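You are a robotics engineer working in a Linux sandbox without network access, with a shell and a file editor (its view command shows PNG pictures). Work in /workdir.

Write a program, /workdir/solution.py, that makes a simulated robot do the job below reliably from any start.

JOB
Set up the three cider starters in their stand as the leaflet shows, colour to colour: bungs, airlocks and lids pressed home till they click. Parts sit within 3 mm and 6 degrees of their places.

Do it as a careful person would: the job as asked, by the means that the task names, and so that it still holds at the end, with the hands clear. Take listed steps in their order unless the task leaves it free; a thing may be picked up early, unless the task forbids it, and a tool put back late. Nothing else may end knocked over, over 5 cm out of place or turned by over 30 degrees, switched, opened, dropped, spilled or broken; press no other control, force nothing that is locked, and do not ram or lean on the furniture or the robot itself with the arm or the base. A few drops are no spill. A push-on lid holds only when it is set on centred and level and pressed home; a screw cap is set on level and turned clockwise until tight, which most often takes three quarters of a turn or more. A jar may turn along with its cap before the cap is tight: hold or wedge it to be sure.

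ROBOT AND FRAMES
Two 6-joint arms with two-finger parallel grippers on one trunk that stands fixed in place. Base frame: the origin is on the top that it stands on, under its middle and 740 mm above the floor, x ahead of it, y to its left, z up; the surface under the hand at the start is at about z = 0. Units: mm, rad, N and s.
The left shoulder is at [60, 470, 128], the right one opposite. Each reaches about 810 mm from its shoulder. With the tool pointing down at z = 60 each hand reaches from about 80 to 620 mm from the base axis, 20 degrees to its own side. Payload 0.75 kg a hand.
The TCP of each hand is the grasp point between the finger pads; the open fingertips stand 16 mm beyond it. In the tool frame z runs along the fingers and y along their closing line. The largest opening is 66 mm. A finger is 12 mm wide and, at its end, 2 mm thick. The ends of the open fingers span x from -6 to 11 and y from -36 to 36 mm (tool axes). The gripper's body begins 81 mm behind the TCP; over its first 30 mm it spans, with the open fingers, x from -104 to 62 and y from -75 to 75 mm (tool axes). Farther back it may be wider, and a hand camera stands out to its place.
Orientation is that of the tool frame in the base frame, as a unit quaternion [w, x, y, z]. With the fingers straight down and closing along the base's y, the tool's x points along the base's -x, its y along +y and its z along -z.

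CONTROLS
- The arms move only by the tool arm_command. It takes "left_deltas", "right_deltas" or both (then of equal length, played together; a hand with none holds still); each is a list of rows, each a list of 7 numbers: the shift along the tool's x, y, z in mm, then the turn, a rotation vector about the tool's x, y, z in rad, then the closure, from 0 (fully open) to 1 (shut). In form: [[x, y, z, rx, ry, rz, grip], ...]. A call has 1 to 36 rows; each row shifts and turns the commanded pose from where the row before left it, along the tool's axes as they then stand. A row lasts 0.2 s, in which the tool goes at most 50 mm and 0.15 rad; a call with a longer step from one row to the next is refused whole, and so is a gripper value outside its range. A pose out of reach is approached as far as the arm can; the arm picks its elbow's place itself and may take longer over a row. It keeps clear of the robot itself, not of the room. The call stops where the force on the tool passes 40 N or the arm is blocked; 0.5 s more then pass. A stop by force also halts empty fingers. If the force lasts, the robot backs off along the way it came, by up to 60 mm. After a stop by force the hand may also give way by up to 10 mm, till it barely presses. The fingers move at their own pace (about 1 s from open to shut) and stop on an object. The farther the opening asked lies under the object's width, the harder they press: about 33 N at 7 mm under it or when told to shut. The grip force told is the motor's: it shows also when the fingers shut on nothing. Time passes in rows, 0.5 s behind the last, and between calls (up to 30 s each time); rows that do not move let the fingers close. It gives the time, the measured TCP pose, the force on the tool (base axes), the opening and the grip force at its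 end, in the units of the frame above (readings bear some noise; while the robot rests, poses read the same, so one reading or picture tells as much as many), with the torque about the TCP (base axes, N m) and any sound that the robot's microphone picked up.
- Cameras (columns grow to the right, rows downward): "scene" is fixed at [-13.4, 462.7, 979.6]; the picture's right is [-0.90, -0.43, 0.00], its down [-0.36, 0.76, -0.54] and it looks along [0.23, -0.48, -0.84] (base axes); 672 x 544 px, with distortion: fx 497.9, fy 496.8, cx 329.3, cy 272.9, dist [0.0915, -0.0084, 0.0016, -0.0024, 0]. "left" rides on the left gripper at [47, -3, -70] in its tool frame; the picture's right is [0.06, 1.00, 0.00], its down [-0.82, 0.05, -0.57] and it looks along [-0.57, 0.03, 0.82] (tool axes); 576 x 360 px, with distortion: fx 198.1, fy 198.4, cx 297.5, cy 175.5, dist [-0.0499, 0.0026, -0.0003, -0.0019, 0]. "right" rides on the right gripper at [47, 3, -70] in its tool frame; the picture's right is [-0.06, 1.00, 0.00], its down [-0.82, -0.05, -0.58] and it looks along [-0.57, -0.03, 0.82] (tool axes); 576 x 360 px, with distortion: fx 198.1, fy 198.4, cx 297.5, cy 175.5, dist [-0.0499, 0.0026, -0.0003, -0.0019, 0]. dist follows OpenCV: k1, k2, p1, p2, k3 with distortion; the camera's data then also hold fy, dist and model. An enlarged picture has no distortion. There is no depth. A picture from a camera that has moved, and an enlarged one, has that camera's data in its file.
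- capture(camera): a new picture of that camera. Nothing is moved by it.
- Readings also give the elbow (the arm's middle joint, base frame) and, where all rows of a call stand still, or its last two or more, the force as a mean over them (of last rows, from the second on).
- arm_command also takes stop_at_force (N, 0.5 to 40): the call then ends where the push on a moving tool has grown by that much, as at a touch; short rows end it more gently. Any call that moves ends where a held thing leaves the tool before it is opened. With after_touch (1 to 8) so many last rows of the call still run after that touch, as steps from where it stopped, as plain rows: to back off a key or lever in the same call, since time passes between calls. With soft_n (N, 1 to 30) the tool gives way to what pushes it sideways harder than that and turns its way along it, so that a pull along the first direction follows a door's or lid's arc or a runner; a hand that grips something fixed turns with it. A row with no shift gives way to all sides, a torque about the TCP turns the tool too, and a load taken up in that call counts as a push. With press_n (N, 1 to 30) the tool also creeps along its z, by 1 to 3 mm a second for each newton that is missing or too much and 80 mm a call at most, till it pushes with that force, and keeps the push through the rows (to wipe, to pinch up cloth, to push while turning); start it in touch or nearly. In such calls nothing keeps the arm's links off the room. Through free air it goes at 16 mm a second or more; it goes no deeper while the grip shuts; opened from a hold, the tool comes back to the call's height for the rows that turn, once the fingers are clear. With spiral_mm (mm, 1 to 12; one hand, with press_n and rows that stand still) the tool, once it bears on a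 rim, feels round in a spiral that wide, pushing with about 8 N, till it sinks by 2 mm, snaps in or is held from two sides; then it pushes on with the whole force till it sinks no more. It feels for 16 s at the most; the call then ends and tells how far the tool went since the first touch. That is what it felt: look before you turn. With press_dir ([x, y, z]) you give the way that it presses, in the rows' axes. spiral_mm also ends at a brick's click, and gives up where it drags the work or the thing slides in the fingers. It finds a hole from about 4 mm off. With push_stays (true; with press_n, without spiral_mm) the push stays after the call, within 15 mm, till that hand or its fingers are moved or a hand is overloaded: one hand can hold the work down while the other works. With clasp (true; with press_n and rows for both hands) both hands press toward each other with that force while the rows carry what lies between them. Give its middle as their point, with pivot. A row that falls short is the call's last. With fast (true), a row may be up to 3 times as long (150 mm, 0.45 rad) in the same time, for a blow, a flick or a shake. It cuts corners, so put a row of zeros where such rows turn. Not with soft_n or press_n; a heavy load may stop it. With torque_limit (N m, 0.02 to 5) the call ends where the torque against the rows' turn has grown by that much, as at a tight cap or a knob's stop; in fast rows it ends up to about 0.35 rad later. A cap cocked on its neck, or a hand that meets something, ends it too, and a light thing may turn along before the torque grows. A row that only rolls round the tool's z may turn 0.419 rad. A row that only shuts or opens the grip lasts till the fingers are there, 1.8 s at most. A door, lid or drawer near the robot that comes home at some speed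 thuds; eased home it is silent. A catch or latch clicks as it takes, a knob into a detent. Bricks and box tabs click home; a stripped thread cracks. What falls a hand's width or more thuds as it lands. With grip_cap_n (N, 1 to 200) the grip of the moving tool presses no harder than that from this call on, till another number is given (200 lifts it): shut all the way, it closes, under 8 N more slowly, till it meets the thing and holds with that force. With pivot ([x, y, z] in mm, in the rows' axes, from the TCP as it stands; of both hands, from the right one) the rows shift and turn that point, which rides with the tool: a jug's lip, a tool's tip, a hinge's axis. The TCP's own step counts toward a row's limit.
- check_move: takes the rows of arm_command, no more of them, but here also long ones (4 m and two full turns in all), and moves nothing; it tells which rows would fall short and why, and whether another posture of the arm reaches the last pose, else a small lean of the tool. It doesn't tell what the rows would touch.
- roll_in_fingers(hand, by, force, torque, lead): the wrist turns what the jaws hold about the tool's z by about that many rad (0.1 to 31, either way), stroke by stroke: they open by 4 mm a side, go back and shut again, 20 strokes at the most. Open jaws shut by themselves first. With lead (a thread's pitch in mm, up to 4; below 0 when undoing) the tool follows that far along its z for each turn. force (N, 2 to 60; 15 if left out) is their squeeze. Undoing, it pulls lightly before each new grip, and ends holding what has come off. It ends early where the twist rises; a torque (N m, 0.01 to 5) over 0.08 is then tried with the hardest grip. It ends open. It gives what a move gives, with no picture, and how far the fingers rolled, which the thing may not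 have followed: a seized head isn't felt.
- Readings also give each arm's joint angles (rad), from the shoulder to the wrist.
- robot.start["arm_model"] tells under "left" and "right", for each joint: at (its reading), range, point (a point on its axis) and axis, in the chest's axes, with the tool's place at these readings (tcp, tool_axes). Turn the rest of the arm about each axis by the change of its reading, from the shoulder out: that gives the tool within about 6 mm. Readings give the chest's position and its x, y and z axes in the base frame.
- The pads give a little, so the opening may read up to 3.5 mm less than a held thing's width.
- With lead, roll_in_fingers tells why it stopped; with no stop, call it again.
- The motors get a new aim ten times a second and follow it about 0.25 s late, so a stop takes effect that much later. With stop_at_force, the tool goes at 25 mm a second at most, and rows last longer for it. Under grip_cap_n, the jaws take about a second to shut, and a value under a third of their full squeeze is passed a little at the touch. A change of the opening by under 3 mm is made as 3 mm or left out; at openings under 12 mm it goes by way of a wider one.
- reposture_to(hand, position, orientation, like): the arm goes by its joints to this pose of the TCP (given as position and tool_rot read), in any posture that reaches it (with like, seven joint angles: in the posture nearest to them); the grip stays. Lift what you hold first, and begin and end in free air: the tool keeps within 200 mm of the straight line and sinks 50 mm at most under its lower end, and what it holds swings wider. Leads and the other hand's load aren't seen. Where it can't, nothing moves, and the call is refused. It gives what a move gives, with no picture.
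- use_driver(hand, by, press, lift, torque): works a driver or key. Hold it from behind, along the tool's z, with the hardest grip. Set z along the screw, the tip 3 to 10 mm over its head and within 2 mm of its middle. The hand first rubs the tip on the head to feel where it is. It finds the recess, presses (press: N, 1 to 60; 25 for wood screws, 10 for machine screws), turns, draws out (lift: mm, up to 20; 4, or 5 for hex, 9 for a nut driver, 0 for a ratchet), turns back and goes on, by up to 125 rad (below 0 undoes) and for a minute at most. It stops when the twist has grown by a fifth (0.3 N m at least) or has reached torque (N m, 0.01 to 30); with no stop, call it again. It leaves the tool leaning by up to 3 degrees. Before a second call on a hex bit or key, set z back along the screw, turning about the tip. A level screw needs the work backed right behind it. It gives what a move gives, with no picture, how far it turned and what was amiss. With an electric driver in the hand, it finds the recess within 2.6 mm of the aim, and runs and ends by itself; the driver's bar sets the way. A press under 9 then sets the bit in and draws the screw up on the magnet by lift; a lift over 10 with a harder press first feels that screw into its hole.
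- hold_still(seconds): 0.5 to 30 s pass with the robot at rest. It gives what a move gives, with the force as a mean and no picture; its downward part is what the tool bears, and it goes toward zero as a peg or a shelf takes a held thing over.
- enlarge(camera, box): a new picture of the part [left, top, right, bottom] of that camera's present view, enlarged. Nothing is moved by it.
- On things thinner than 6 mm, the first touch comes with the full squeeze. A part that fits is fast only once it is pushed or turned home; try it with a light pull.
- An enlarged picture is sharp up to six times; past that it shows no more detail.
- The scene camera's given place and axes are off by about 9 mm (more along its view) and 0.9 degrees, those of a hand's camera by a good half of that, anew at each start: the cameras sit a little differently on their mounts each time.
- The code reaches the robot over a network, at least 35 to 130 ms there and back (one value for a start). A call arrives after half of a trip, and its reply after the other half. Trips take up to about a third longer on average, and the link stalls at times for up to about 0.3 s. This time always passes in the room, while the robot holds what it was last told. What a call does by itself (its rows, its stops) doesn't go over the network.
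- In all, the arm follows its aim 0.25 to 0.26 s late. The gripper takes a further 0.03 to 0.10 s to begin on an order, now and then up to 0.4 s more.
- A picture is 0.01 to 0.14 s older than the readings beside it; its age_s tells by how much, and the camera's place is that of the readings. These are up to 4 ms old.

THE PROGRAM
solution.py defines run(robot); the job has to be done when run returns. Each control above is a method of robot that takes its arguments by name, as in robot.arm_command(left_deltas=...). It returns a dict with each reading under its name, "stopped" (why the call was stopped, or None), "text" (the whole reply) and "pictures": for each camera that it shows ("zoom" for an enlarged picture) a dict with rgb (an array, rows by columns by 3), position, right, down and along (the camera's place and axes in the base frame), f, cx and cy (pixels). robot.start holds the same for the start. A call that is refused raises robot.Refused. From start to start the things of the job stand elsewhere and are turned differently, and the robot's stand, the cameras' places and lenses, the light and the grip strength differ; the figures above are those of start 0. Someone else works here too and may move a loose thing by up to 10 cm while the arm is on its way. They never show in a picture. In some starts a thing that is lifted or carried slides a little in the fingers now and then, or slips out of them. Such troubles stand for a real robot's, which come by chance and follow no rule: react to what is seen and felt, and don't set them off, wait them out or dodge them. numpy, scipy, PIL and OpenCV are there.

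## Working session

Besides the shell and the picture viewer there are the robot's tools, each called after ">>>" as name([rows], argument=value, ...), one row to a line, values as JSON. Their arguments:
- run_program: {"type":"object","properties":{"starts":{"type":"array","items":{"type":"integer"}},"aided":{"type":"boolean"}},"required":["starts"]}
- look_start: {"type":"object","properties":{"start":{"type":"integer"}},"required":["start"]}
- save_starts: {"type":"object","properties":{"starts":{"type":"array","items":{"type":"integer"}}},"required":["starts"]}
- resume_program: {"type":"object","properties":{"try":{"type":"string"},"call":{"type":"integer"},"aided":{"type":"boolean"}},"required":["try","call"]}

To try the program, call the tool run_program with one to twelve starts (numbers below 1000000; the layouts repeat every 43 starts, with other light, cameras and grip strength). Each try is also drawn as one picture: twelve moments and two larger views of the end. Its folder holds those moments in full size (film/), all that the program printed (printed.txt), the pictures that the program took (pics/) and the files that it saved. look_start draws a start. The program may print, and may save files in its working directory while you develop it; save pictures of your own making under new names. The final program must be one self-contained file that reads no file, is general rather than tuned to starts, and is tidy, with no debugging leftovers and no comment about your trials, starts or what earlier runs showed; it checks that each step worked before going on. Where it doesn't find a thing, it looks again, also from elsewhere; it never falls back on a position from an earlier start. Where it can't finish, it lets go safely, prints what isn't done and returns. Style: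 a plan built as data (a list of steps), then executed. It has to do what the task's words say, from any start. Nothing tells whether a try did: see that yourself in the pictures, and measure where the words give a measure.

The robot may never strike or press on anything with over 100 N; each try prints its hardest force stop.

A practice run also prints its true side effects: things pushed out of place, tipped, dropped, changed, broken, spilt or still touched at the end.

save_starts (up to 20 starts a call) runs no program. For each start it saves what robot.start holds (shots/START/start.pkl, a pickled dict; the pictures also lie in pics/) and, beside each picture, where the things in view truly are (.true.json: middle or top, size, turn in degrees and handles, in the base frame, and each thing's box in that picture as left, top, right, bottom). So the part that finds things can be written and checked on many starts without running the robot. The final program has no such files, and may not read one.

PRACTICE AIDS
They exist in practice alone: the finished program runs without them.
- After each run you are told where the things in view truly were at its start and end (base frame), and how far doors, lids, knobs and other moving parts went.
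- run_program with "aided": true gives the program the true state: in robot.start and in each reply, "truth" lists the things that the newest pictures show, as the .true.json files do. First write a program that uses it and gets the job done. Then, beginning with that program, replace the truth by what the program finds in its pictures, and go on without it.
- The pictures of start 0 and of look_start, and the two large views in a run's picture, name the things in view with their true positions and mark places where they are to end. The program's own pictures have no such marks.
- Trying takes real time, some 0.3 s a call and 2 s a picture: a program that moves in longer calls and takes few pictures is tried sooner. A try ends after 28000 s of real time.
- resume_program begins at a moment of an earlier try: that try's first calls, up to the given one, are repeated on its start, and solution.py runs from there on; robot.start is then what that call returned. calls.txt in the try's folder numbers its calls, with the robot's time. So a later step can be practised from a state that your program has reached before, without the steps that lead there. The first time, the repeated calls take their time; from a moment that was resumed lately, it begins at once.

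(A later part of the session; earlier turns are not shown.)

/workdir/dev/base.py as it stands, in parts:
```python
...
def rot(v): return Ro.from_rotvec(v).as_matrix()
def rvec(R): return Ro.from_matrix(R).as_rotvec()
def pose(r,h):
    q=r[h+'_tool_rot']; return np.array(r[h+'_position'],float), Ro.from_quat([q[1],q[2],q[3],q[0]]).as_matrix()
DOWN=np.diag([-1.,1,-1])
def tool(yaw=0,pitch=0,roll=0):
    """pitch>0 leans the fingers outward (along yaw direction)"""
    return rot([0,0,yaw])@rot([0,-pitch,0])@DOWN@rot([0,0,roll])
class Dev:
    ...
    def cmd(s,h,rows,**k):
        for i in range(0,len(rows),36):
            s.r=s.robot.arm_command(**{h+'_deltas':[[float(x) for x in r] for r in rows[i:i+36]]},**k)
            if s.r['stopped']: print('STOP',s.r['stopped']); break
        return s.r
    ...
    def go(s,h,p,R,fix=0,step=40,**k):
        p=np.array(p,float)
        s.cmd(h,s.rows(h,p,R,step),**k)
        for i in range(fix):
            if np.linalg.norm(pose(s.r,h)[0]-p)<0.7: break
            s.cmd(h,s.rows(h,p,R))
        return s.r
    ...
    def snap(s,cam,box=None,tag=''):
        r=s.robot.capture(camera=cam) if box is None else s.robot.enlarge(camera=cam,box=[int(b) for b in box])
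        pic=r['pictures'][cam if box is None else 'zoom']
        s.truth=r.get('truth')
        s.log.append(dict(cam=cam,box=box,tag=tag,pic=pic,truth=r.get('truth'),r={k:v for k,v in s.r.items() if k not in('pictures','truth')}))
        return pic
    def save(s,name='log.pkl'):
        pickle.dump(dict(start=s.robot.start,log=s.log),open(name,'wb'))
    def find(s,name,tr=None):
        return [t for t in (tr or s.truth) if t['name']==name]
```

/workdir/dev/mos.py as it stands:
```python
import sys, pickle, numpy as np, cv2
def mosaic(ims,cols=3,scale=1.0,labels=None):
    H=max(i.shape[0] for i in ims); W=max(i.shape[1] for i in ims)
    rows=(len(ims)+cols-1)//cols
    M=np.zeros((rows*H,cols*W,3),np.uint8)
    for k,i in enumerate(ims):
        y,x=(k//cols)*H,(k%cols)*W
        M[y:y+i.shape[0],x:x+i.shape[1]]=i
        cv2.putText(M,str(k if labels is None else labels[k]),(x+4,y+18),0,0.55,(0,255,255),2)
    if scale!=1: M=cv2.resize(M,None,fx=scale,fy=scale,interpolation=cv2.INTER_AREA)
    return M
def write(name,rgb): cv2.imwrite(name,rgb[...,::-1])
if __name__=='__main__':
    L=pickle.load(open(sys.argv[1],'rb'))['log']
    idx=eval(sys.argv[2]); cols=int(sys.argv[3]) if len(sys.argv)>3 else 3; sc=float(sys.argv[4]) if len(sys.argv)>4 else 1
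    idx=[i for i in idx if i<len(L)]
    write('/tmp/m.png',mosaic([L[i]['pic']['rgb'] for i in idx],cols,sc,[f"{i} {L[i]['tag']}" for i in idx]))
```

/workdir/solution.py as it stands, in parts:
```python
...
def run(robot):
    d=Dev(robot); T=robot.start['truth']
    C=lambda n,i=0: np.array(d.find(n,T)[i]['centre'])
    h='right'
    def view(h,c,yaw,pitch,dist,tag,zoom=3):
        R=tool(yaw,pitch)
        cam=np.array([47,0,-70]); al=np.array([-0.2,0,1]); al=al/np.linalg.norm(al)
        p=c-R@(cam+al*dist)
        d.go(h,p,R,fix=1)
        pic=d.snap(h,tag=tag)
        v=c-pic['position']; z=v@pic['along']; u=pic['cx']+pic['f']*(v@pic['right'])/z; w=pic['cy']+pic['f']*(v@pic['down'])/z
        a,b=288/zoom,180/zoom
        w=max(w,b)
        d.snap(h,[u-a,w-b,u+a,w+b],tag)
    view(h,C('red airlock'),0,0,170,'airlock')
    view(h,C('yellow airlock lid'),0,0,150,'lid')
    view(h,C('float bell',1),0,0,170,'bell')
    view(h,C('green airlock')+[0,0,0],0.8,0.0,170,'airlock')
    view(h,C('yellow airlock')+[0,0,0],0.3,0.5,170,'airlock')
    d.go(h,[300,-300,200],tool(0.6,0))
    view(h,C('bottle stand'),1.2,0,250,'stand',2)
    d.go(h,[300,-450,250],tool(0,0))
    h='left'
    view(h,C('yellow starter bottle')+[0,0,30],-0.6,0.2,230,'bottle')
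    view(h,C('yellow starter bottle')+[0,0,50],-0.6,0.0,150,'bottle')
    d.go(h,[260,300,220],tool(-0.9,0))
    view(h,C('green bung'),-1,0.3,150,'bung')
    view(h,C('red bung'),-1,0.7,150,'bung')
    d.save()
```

View /tmp/m.png

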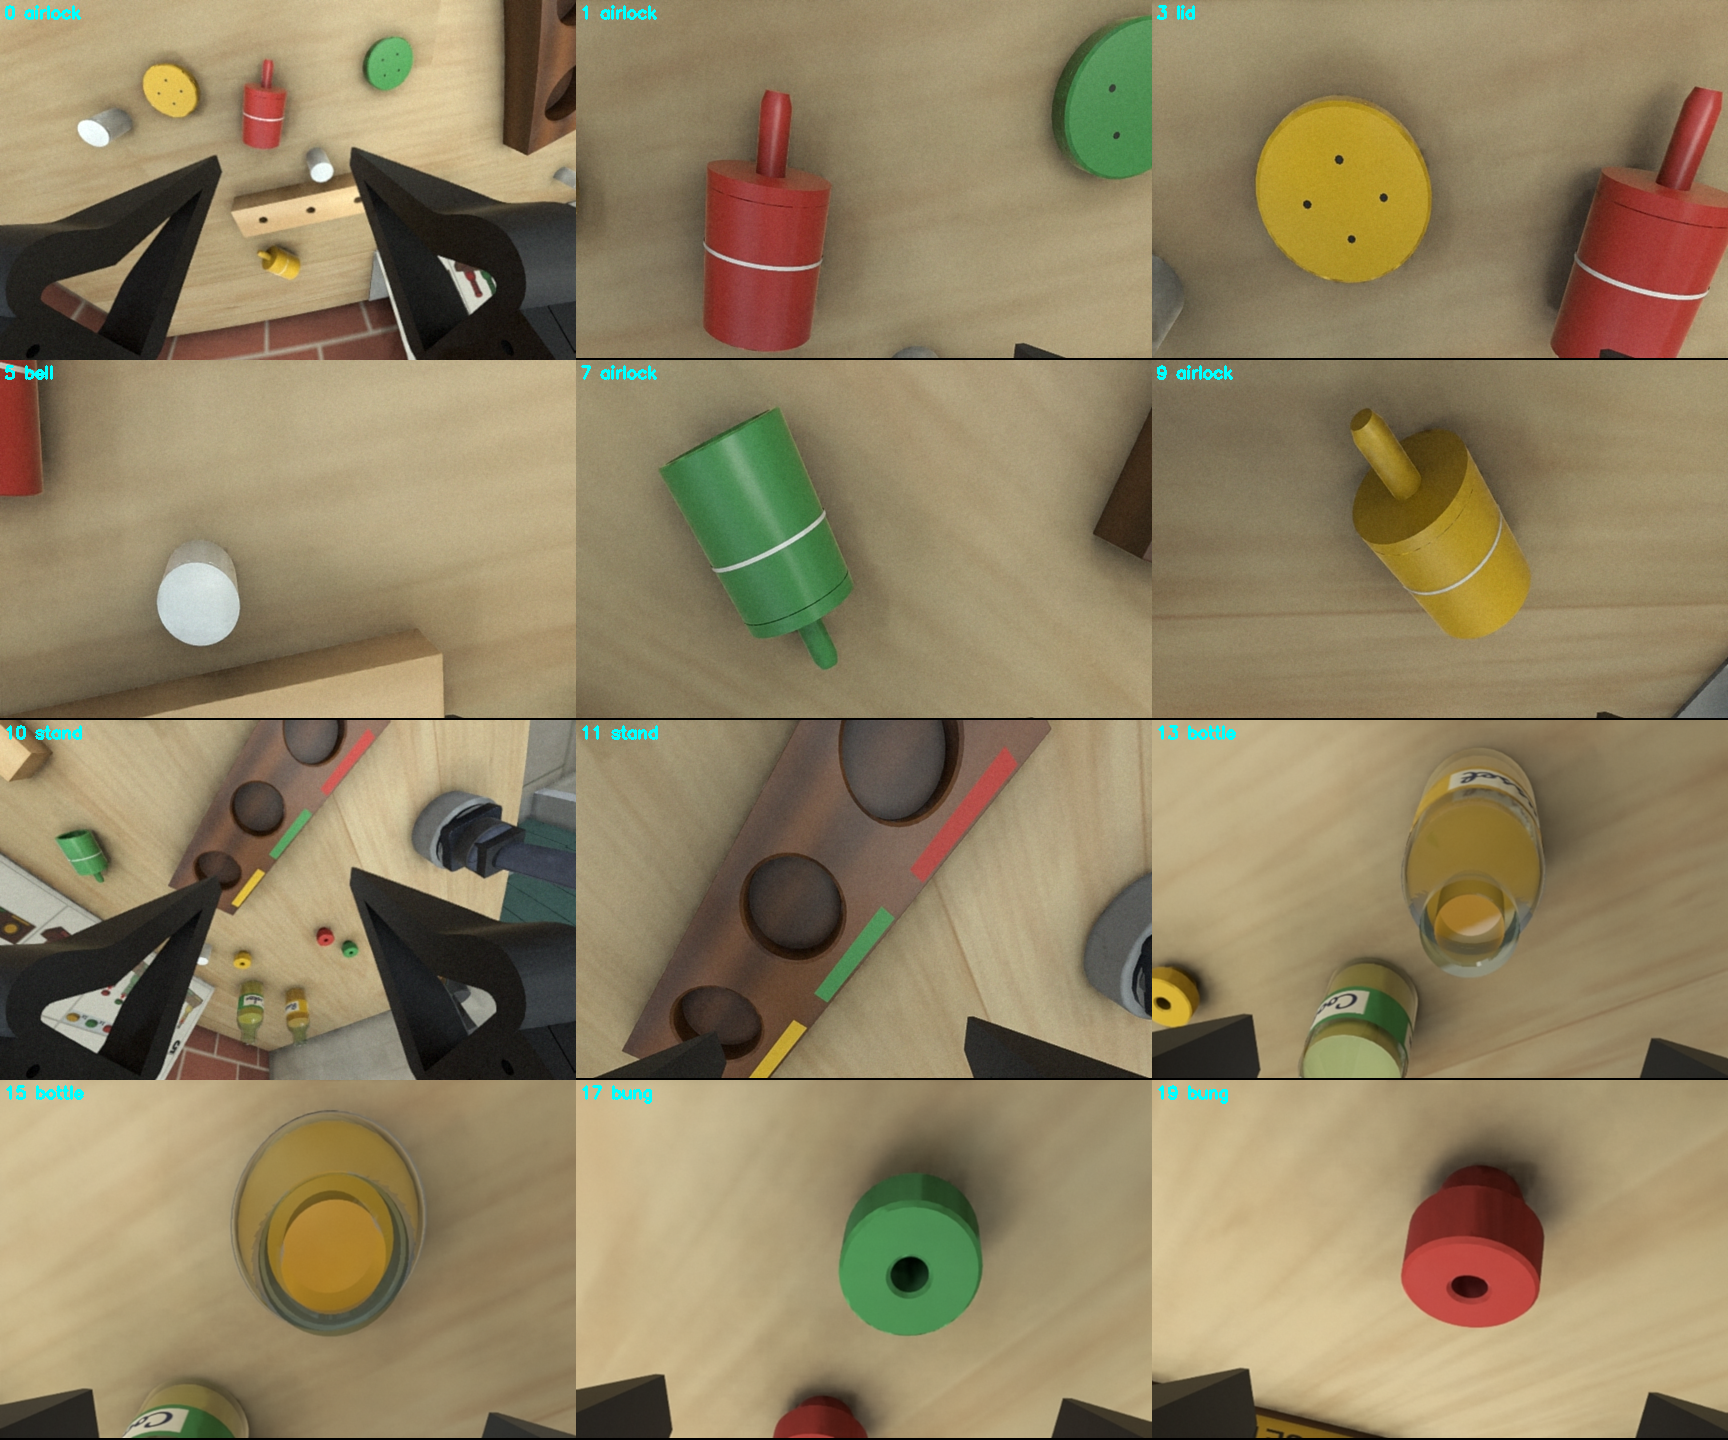

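```bash
cd /workdir; cat > dev/e2.py <<'EOF'
def run(robot):
    d=Dev(robot); T=robot.start['truth']
    rng=np.random.default_rng(1)
    d.go('left',[330,470,300],tool(0,0)); d.go('right',[330,-470,300],tool(0,0))
    pic=d.snap('scene')
    H,W=pic['rgb'].shape[:2]
    st=np.array(d.find('bottle stand',T)[0]['centre'])
    v=st-pic['position']; z=v@pic['along']; u=pic['cx']+pic['f']*(v@pic['right'])/z; w=pic['cy']+pic['f']*(v@pic['down'])/z
    a=pic['f']*190/z
    d.snap('scene',[u-a,w-a*.8,u+a,w+a*.8],'stand')
    for t in T:
        if 'bottle' in t['name'] and 'stand' not in t['name'] or t['name'] in('red bung','green airlock'):
            v=np.array(t['centre'])-pic['position']; z=v@pic['along']; u=pic['cx']+pic['f']*(v@pic['right'])/z; w=pic['cy']+pic['f']*(v@pic['down'])/z
            try: d.snap('scene',[u-56,w-45,u+56,w+45],t['name'])
            except robot.Refused as e: print(e)
    for h,sg in (('left',1),('right',-1)):
        sh=np.array([60,470*sg,0.])
        for i in range(45):
            for k in range(100):
                az=-sg*rng.uniform(0.15,1.25); r=rng.uniform(260,540)
                pitch=rng.choice([0,0,0,rng.uniform(-0.5,0.6)])
                p=sh+[r*np.cos(az),r*np.sin(az),rng.uniform(170,270)]
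                if p[0]>400 or np.hypot(*p[:2])<260: continue
                roll=rng.uniform(-2.2,2.2) if rng.random()<.5 else rng.uniform(-.6,.6)
                R=rot([0,0,az+rng.choice([0,0,rng.uniform(-.8,.8)])])@rot([0,-pitch,0])@DOWN@rot([0,0,roll])
                if abs(rvec(pose(d.r,h)[1].T@R)[2])>2.0: continue
                look=R@np.array([-.45,0,.89]); g=p+look*(p[2]+70)/-look[2]
                n=sum(np.linalg.norm(np.array(t['centre'])-g)<260 for t in T)
                if n>=6: break
            d.go(h,p,R)
            d.cmd(h,[[0,0,0,0,0,0,0]])
            d.snap(h,tag='cal')
        d.go(h,[330,470*sg,300],tool(0,0))
    d.save()
EOF
cat dev/base.py dev/e2.py > solution.py
```

```text
(no output)
```

>>> run_program(starts=[8,1,3], aided=true)

```text
start 8: the program ran to its end; ended at 296 s after 281 calls; force stops 0; side effects: none; picture: runs/006_start8/film.png
truly, at the start (base frame, mm): bottle stand middle [264.0, 14.0, 16.0], turned 89.0 degrees; yellow starter bottle middle [277.0, 311.0, 61.0], turned -171.0 degrees; float bell middle [182.0, 9.0, 17.0], turned 176.0 degrees; green starter bottle middle [414.0, 239.0, 61.0], turned 64.0 degrees; float bell middle [104.0, -273.0, 17.0], turned -145.0 degrees; red starter bottle middle [377.0, 95.0, 61.0], turned 61.0 degrees; float bell middle [161.0, -359.0, 17.0], turned 112.0 degrees; yellow bung middle [368.0, -44.0, 13.0], turned -160.0 degrees; yellow airlock middle [483.0, -316.0, 17.0], turned -15.0 degrees; yellow airlock lid middle [505.0, -389.0, 6.0], turned 56.0 degrees; green bung middle [22.0, 224.0, 13.0], turned -102.0 degrees; green airlock middle [394.0, -146.0, 17.0], turned -65.0 degrees; green airlock lid middle [34.0, -153.0, 6.0], turned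 45.0 degrees; red bung middle [101.0, 307.0, 13.0], turned -21.0 degrees; red airlock middle [198.0, -214.0, 17.0], turned 115.0 degrees; red airlock lid middle [75.0, 57.0, 6.0], turned -3.0 degrees
truly, at the end (base frame, mm): bottle stand middle [264.0, 14.0, 16.0], turned 89.0 degrees; yellow starter bottle middle [277.0, 311.0, 61.0], turned -171.0 degrees; float bell middle [182.0, 9.0, 17.0], turned 176.0 degrees; green starter bottle middle [414.0, 239.0, 61.0], turned 64.0 degrees; float bell middle [104.0, -273.0, 17.0], turned -145.0 degrees; red starter bottle middle [377.0, 95.0, 61.0], turned 61.0 degrees; float bell middle [161.0, -359.0, 17.0], turned 112.0 degrees; yellow bung middle [368.0, -44.0, 13.0], turned -160.0 degrees; yellow airlock middle [483.0, -316.0, 17.0], turned -15.0 degrees; yellow airlock lid middle [505.0, -389.0, 6.0], turned 56.0 degrees; green bung middle [22.0, 224.0, 13.0], turned -102.0 degrees; green airlock middle [394.0, -146.0, 17.0], turned -65.0 degrees; green airlock lid middle [34.0, -153.0, 6.0], turned 45.0 degrees; red bung middle [101.0, 307.0, 13.0], turned -21.0 degrees; red airlock middle [198.0, -214.0, 17.0], turned 115.0 degrees; red airlock lid middle [75.0, 57.0, 6.0], turned -3.0 degrees

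start 1: the program ran to its end; ended at 277 s after 281 calls; force stops 0; side effects: none; picture: runs/006_start1/film.png
truly, at the start (base frame, mm): bottle stand middle [427.0, 84.0, 16.0], turned 104.0 degrees; yellow starter bottle middle [202.0, 440.0, 61.0], turned -108.0 degrees; float bell middle [193.0, -158.0, 17.0], turned -31.0 degrees; green starter bottle middle [482.0, 324.0, 61.0], turned -84.0 degrees; float bell middle [254.0, -162.0, 17.0], turned 93.0 degrees; red starter bottle middle [217.0, 177.0, 61.0], turned -77.0 degrees; float bell middle [116.0, -181.0, 17.0], turned 76.0 degrees; yellow bung middle [267.0, 265.0, 13.0], turned 164.0 degrees; yellow airlock middle [277.0, -68.0, 17.0], turned -121.0 degrees; yellow airlock lid middle [192.0, -17.0, 6.0], turned 139.0 degrees; green bung middle [218.0, 96.0, 13.0], turned 91.0 degrees; green airlock middle [189.0, -378.0, 17.0], turned -56.0 degrees; green airlock lid middle [502.0, -236.0, 6.0], turned -14.0 degrees; red bung middle [331.0, 324.0, 13.0], turned -106.0 degrees; red airlock middle [333.0, -428.0, 17.0], turned 73.0 degrees; red airlock lid middle [339.0, -183.0, 6.0], turned 134.0 degrees
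truly, at the end (base frame, mm): bottle stand middle [427.0, 84.0, 16.0], turned 104.0 degrees; yellow starter bottle middle [202.0, 440.0, 61.0], turned -108.0 degrees; float bell middle [193.0, -158.0, 17.0], turned -31.0 degrees; green starter bottle middle [482.0, 324.0, 61.0], turned -84.0 degrees; float bell middle [254.0, -162.0, 17.0], turned 93.0 degrees; red starter bottle middle [217.0, 177.0, 61.0], turned -77.0 degrees; float bell middle [116.0, -181.0, 17.0], turned 76.0 degrees; yellow bung middle [267.0, 265.0, 13.0], turned 164.0 degrees; yellow airlock middle [277.0, -68.0, 17.0], turned -121.0 degrees; yellow airlock lid middle [192.0, -17.0, 6.0], turned 139.0 degrees; green bung middle [218.0, 96.0, 13.0], turned 91.0 degrees; green airlock middle [189.0, -378.0, 17.0], turned -56.0 degrees; green airlock lid middle [502.0, -236.0, 6.0], turned -14.0 degrees; red bung middle [331.0, 324.0, 13.0], turned -106.0 degrees; red airlock middle [333.0, -428.0, 17.0], turned 73.0 degrees; red airlock lid middle [339.0, -183.0, 6.0], turned 134.0 degrees

start 3: the program ran to its end; ended at 267 s after 281 calls; force stops 0; side effects: none; picture: runs/006_start3/film.png
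truly, at the start (base frame, mm): bottle stand middle [383.0, 128.0, 16.0], turned -90.0 degrees; yellow starter bottle middle [512.0, 353.0, 61.0], turned -78.0 degrees; float bell middle [463.0, 57.0, 17.0], turned 143.0 degrees; green starter bottle middle [321.0, 586.0, 61.0], turned 124.0 degrees; float bell middle [615.0, -60.0, 17.0], turned -23.0 degrees; red starter bottle middle [599.0, 568.0, 61.0], turned -122.0 degrees; float bell middle [510.0, -177.0, 17.0], turned 35.0 degrees; yellow bung middle [89.0, 332.0, 13.0], turned -25.0 degrees; yellow airlock middle [500.0, -19.0, 17.0], turned 156.0 degrees; yellow airlock lid middle [209.0, 69.0, 6.0], turned 110.0 degrees; green bung middle [270.0, 179.0, 13.0], turned 88.0 degrees; green airlock middle [149.0, -77.0, 17.0], turned 48.0 degrees; green airlock lid middle [278.0, -189.0, 6.0], turned 108.0 degrees; red bung middle [363.0, 466.0, 13.0], turned 134.0 degrees; red airlock middle [183.0, -163.0, 17.0], turned 166.0 degrees; red airlock lid middle [267.0, -26.0, 6.0], turned 102.0 degrees
truly, at the end (base frame, mm): bottle stand middle [383.0, 128.0, 16.0], turned -90.0 degrees; yellow starter bottle middle [512.0, 353.0, 61.0], turned -78.0 degrees; float bell middle [463.0, 57.0, 17.0], turned 143.0 degrees; green starter bottle middle [321.0, 586.0, 61.0], turned 124.0 degrees; float bell middle [615.0, -60.0, 17.0], turned -23.0 degrees; red starter bottle middle [599.0, 568.0, 61.0], turned -122.0 degrees; float bell middle [510.0, -177.0, 17.0], turned 35.0 degrees; yellow bung middle [89.0, 332.0, 13.0], turned -25.0 degrees; yellow airlock middle [500.0, -19.0, 17.0], turned 156.0 degrees; yellow airlock lid middle [209.0, 69.0, 6.0], turned 110.0 degrees; green bung middle [270.0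, 179.0, 13.0], turned 88.0 degrees; green airlock middle [149.0, -77.0, 17.0], turned 48.0 degrees; green airlock lid middle [278.0, -189.0, 6.0], turned 108.0 degrees; red bung middle [363.0, 466.0, 13.0], turned 134.0 degrees; red airlock middle [183.0, -163.0, 17.0], turned 166.0 degrees; red airlock lid middle [267.0, -26.0, 6.0], turned 102.0 degrees
```

```bash
cd /workdir; df -h . | tail -1; du -sh runs/006_start8; python3 dev/mos.py runs/006_start8/log.pkl "range(1,7)" 3
```

```text
/dev/vda        252G  1.8G   80G   3% /
95M	runs/006_start8
```

View /tmp/m.png

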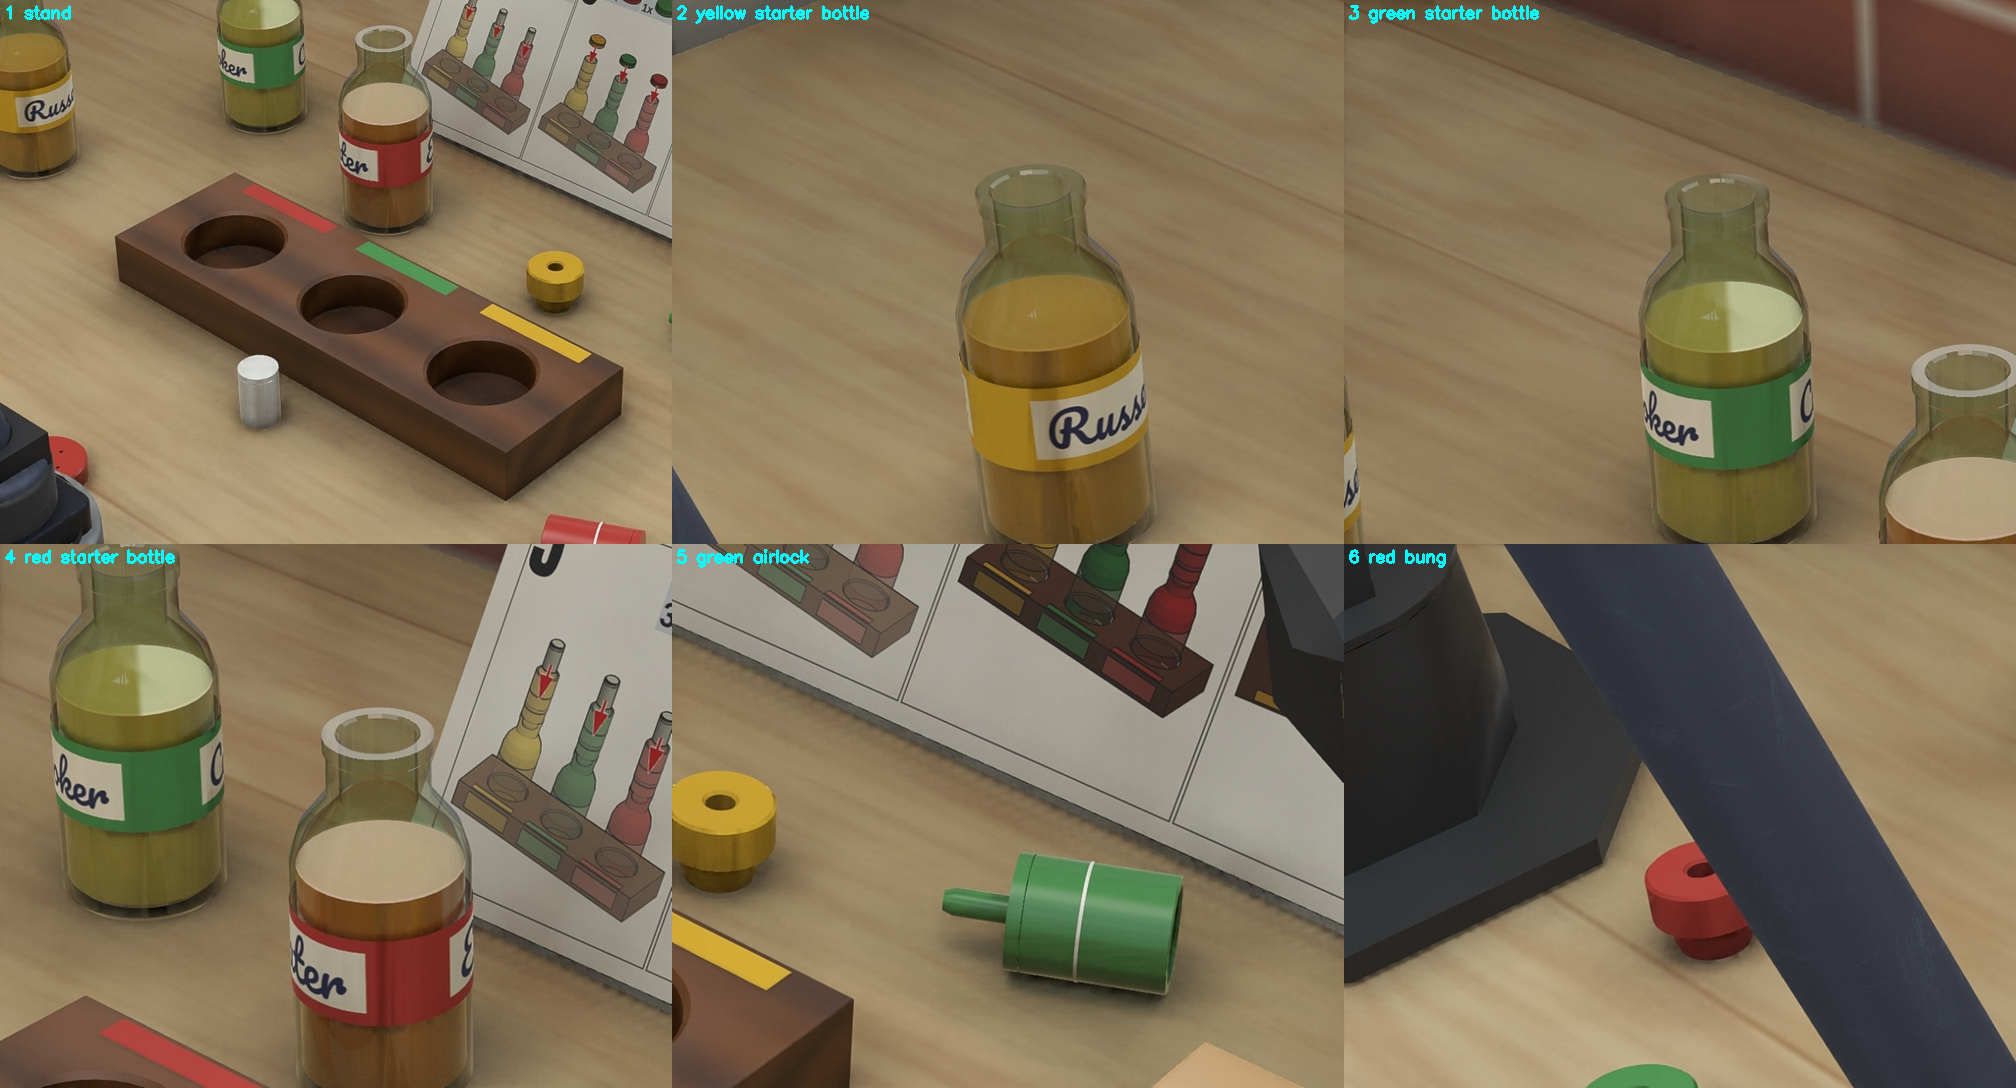

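```bash
cd /workdir; cat > /tmp/a.py <<'EOF'
import pickle, numpy as np, cv2, sys
sys.path.insert(0,'dev')
from mos import *
D=pickle.load(open('runs/006_start8/log.pkl','rb')); L=D['log']; T=D['start']['truth']
pic=L[1]['pic']
K=lambda p: np.array([[p['f'],0,p['cx']],[0,p['f'],p['cy']],[0,0,1]])
yaw=np.radians(89); Rz=np.array([[np.cos(yaw),-np.sin(yaw),0],[np.sin(yaw),np.cos(yaw),0],[0,0,1]])
loc=np.array([[150,-48,32],[150,48,32],[-150,48,32],[-150,-48,32],[150,48,0],[-150,48,0],[-150,-48,0]],float)
uv=np.array([[234,172],[115,236],[506,452],[623,366.5],[119,280],[506,500],[621,412]],float)
X=loc@Rz.T+[264,14,0]
R0=np.array([pic['right'],pic['down'],pic['along']])
from scipy.optimize import least_squares
from scipy.spatial.transform import Rotation as Ro
def proj(x,X,p):
    Y=(X-(p['position']+x[:3]))@(Ro.from_rotvec(x[3:]).as_matrix()@R0.T)
    return Y[:,:2]/Y[:,2:]*p['f']+[p['cx'],p['cy']]
s=least_squares(lambda x: np.r_[(proj(x,X,pic)-uv).ravel()/.5,x[:3]/9,x[3:]/.02],np.zeros(6)); x=s.x
print(x,(proj(x,X,pic)-uv).round(1))
def sheet(p,o,u,v,ur,vr,sc):
    a,b=np.meshgrid(np.arange(ur[0],ur[1],1/sc),np.arange(vr[1],vr[0],-1/sc))
    q=proj(x,o+a.reshape(-1,1)*u+b.reshape(-1,1)*v,p).astype(np.float32).reshape(*a.shape,2)
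    im=cv2.remap(p['rgb'],q,None,cv2.INTER_CUBIC)
    for t in range(-200,200,10):
        if ur[0]<t<ur[1]: c=int((t-ur[0])*sc); cv2.line(im,(c,0),(c,im.shape[0]),(0,255,255) if t%50 else (255,0,255),1)
        if vr[0]<t<vr[1]: c=int((vr[1]-t)*sc); cv2.line(im,(0,c),(im.shape[1],c),(0,255,255) if t%50 else (255,0,255),1)
    return im
write('/tmp/m.png',sheet(pic,np.array([264,14,32.]),Rz[:,0],Rz[:,1],(-160,160),(-55,55),5))
EOF
python3 /tmp/a.py
```

```text
[-1.95433903e-01  9.41726484e+00  1.55067059e+01  5.30801857e-03
 -7.28789935e-03  5.57625705e-03] [[ 0.4 -0.7]
 [-0.4 -0.3]
 [ 0.5 -0.6]
 [-0.1 -0.9]
 [ 0.2  0.9]
 [-0.2  0.3]
 [-0.5  1.1]]
```

View /tmp/m.png

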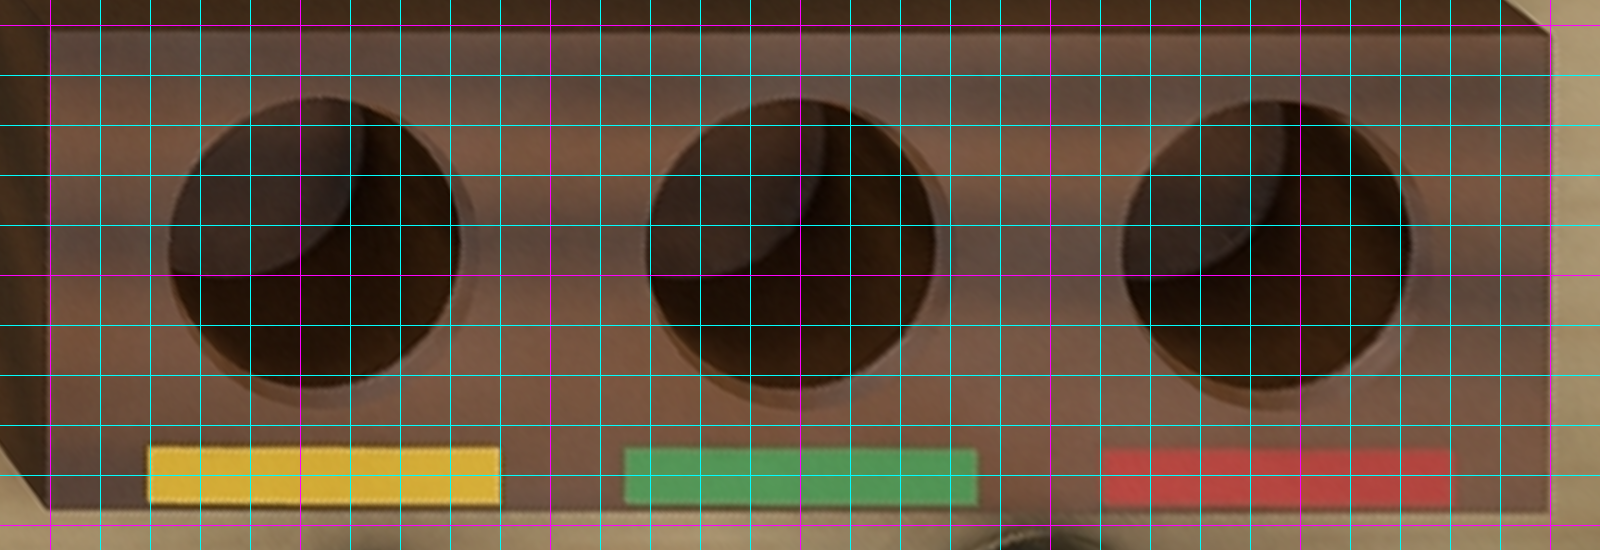

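```bash
cd /workdir; cat >> /tmp/a.py <<'EOF'
def over(p,o,ax,rings,crop,sc):
    im=cv2.resize(p['rgb'],None,fx=sc,fy=sc,interpolation=cv2.INTER_CUBIC)
    u=np.cross(ax,[0.3,0.5,0.1]); u/=np.linalg.norm(u); v=np.cross(ax,u); t=np.linspace(0,2*np.pi,50)[:,None]
    for r,z in rings:
        q=proj(x,o+ax*z+r*(u*np.cos(t)+v*np.sin(t)),p)
        for a in q: cv2.circle(im,tuple(((a+.5)*sc-.5).round().astype(int)),1,(0,0,255),-1)
    return im[crop[1]*sc:crop[3]*sc,crop[0]*sc:crop[2]*sc]
Z=np.array([0,0,1.])
a=over(L[4]['pic'],np.array([377,95,0.]),Z,[(28,0),(28,34),(28,64),(25.5,76),(16.5,122),(12,122),(15,104),(28,84)],(260,140,500,544),2)
b=over(L[3]['pic'],np.array([414,239,0.]),Z,[(28,0),(28,34),(28,64),(25.5,76),(16.5,122),(12,122),(15,104),(28,84)],(260,140,500,544),2)
c=over(L[5]['pic'],np.array([368,-44,0.]),Z,[(11.5,0),(16,12),(16,26),(4,26)],(0,210,130,370),4)
yw=np.radians(-65); ax=np.array([np.cos(yw),np.sin(yw),0])
d=over(L[5]['pic'],np.array([394,-146,17.]),ax,[(3,-33),(4,-13),(17,-13),(17,7),(17,33)],(250,280,530,470),3)
H=808
pad=lambda i: np.pad(i,((0,H-i.shape[0]),(0,0),(0,0)))
write('/tmp/m.png',np.hstack([pad(i) for i in (a,b,c,d)]))
EOF
python3 /tmp/a.py >/dev/null
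```

```text
(no output)
```

View /tmp/m.png

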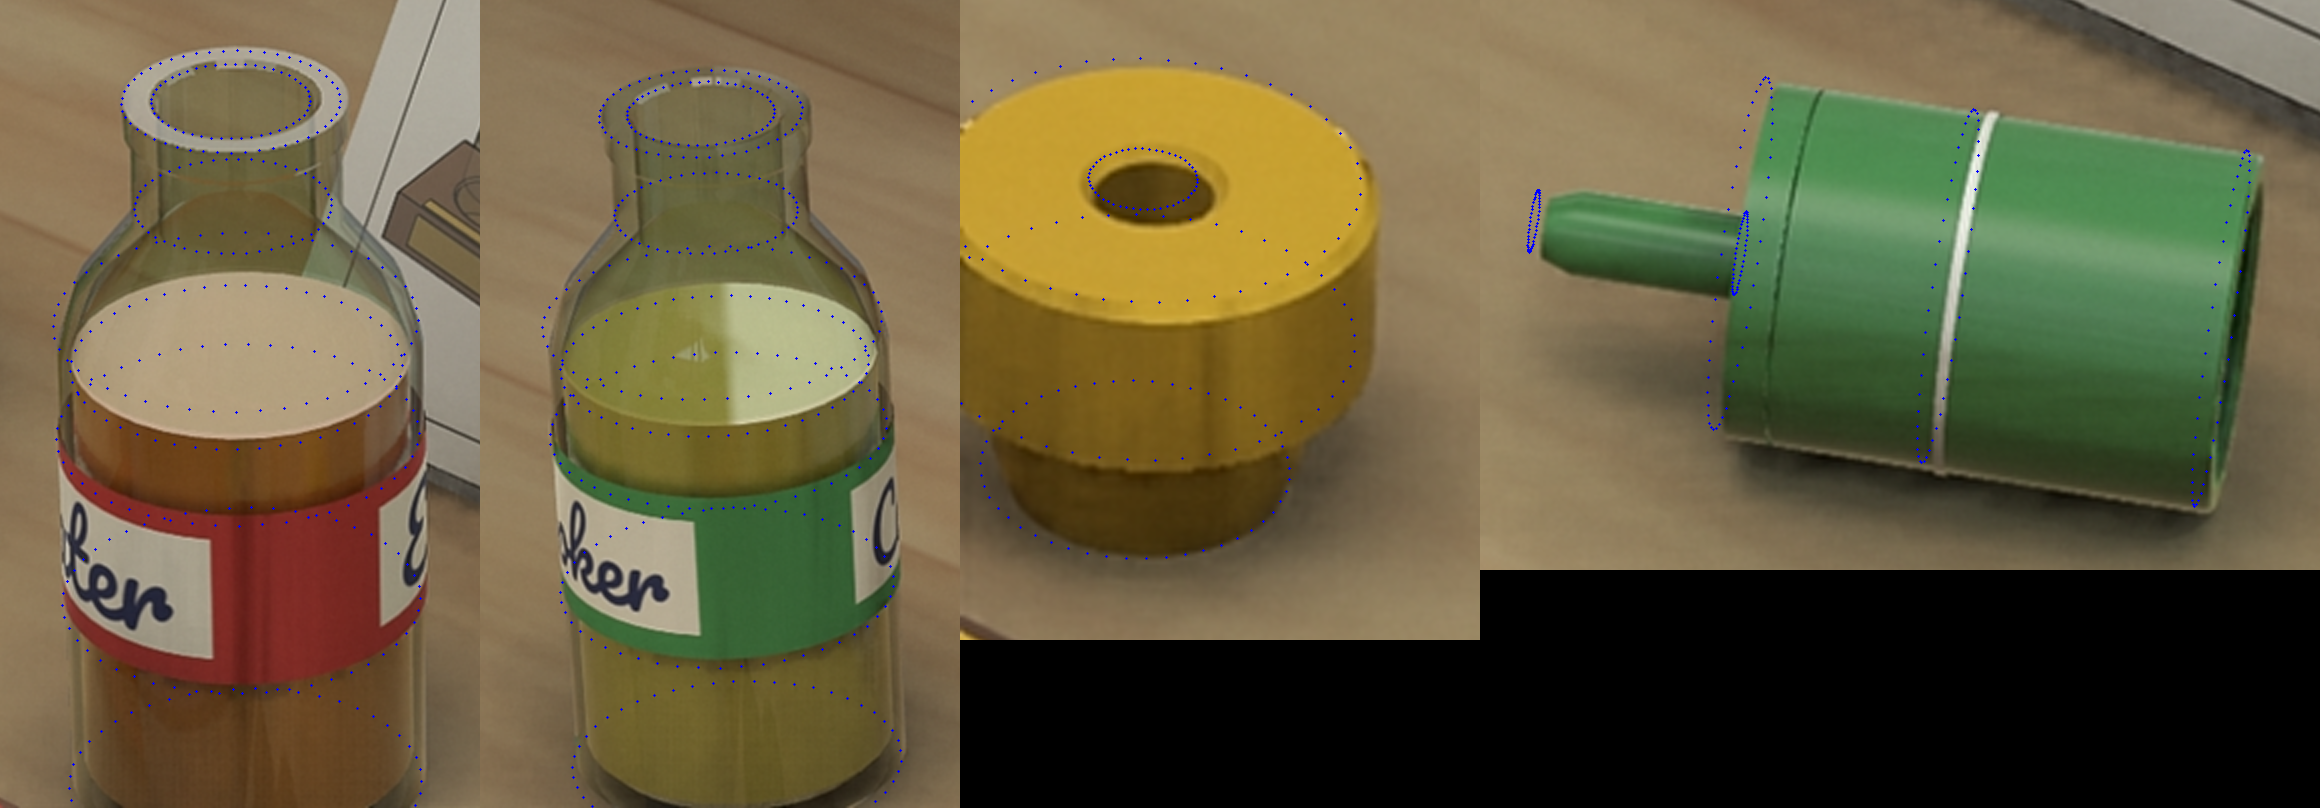

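```bash
cd /workdir
cat > /tmp/b.py <<'EOF'
import json, numpy as np, cv2, pickle, sys
sys.path.insert(0,'dev'); from mos import *
W=np.full((800,1600,3),255,np.uint8)
col={'red':(255,0,0),'green':(0,160,0),'yellow':(220,180,0),'float':(0,0,255),'table':(0,0,0)}
ims=[]
for i in range(20):
    s=pickle.load(open(f'shots/{i}/start.pkl','rb'))
    ims.append(s['pictures']['left' if i%2 else 'right']['rgb'])
    for c in ['scene','left','right']:
        rgb=cv2.blur(s['pictures'][c]['rgb'].astype(np.float32),(3,3))+4
        ab=np.log(rgb[...,[0,2]]/rgb[...,[1]])
        th=json.load(open(f'shots/{i}/pics/000_{c}.true.json'))['things']
        tb=[];pts=[]
        for t in th:
            if 'bottle' in t['name']: continue
            l,tp,r,b=t['box']
            if l<8 or tp<8 or r>rgb.shape[1]-8 or b>rgb.shape[0]-8: continue
            tb+= [ab[tp-6,l-6],ab[b+6,r+6],ab[tp-6,r+6],ab[b+6,l-6]]
            w,h=r-l,b-tp
            m=ab[tp+h//4:b-h//4,l+w//4:r-w//4].reshape(-1,2); v=rgb[tp+h//4:b-h//4,l+w//4:r-w//4].max(2).ravel()
            if len(v) and np.median(v)>70: pts.append((t['name'].split()[0],np.median(m,0)))
        if len(tb)<8: continue
        t0=np.median(tb,0); pts.append(('table',t0))
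        for n,p in pts:
            cv2.circle(W,(int(330+p[0]*280),int(200-p[1]*280)),2,col[n],-1)
            q=p-t0
            cv2.circle(W,(int(1130+q[0]*280),int(200-q[1]*280)),2,col[n],-1)
for o in (330,1130):
    for k in np.arange(-1,1.6,.5): cv2.line(W,(int(o+k*280),0),(int(o+k*280),800),(200,200,200) if k else (90,90,90),1)
    for k in np.arange(-2,.6,.5): cv2.line(W,(0,int(200-k*280)),(1600,int(200-k*280)),(200,200,200) if k else (90,90,90),1)
write('/tmp/m.png',np.vstack([W,cv2.resize(mosaic(ims,5),(1600,800),interpolation=cv2.INTER_AREA)]))
EOF
python3 /tmp/b.py
```

```text
Traceback (most recent call last):
  File "/tmp/b.py", line 16, in <module>
    l,tp,r,b=t['box']
             ~^^^^^^^
KeyError: 'box'
```

View /tmp/m.png

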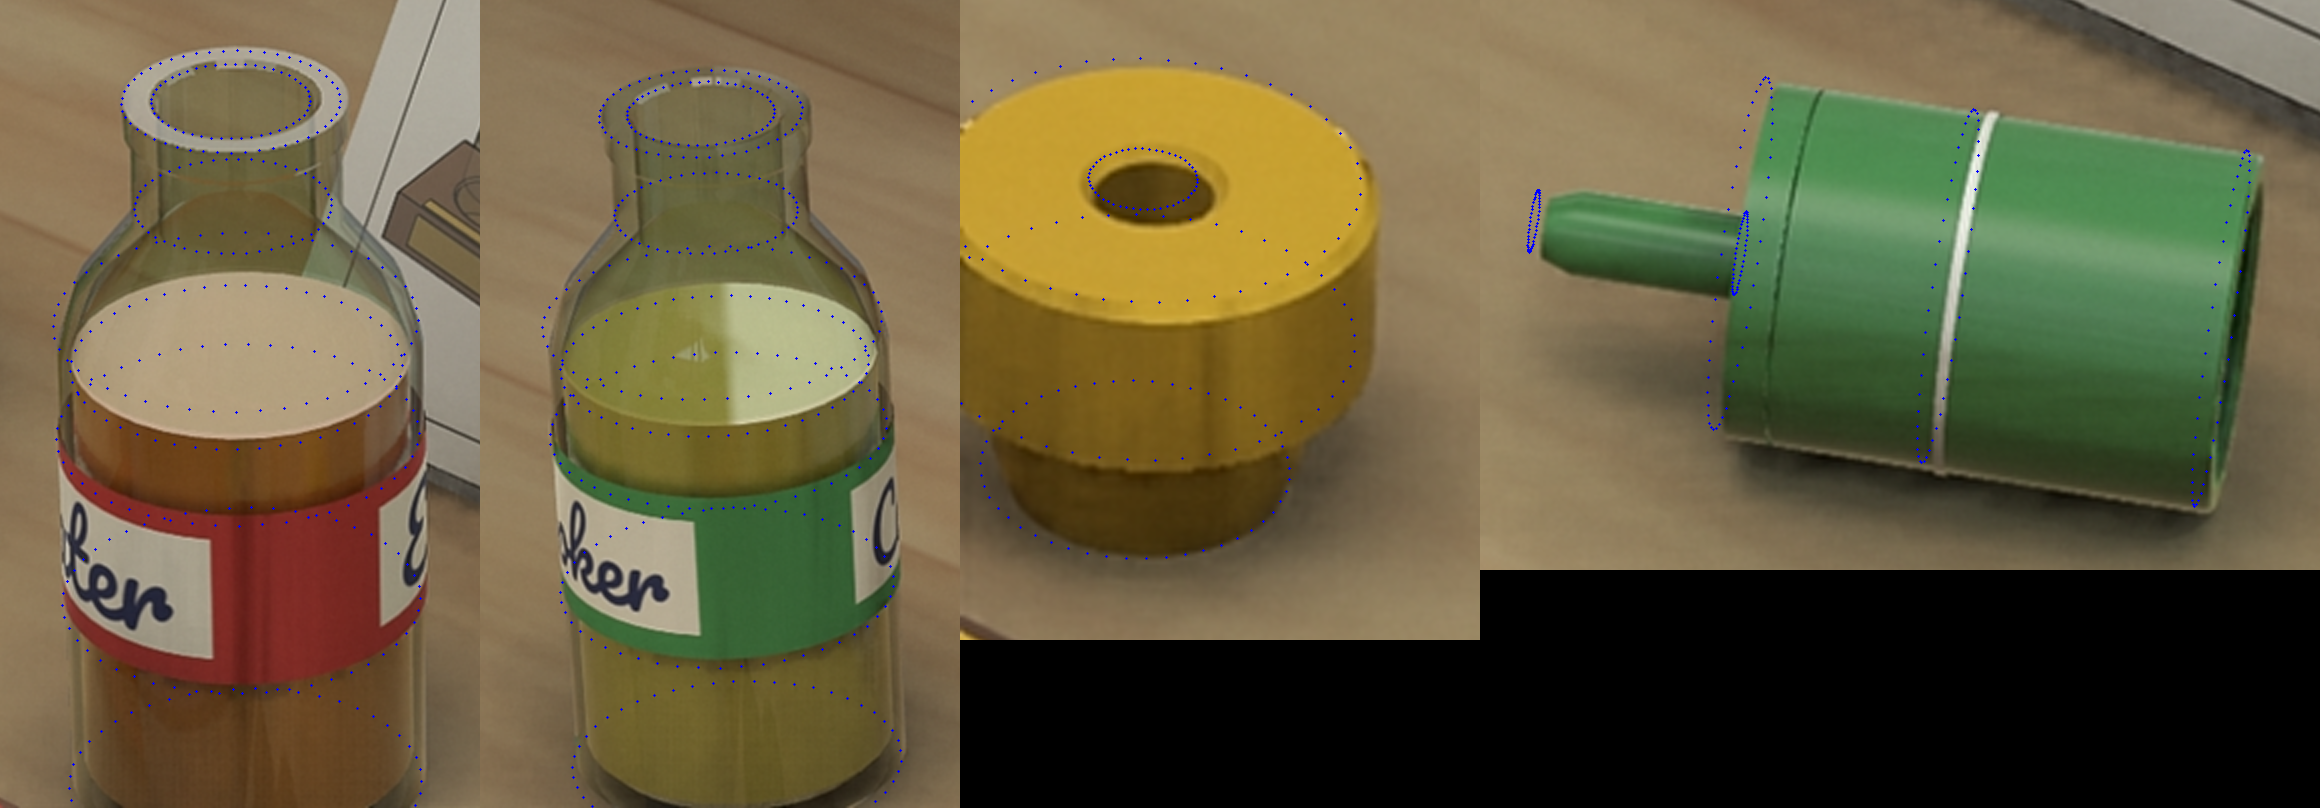

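```bash
cd /workdir; sed -i "s/if 'bottle' in t\['name'\]: continue/if 'bottle' in t['name'] or 'box' not in t: continue/" /tmp/b.py; python3 /tmp/b.py && python3 -c "
import cv2; i=cv2.imread('/tmp/m.png'); cv2.imwrite('/tmp/m.png',cv2.resize(i,None,fx=.85,fy=.85,interpolation=cv2.INTER_AREA))"
```

```text
(no output)
```

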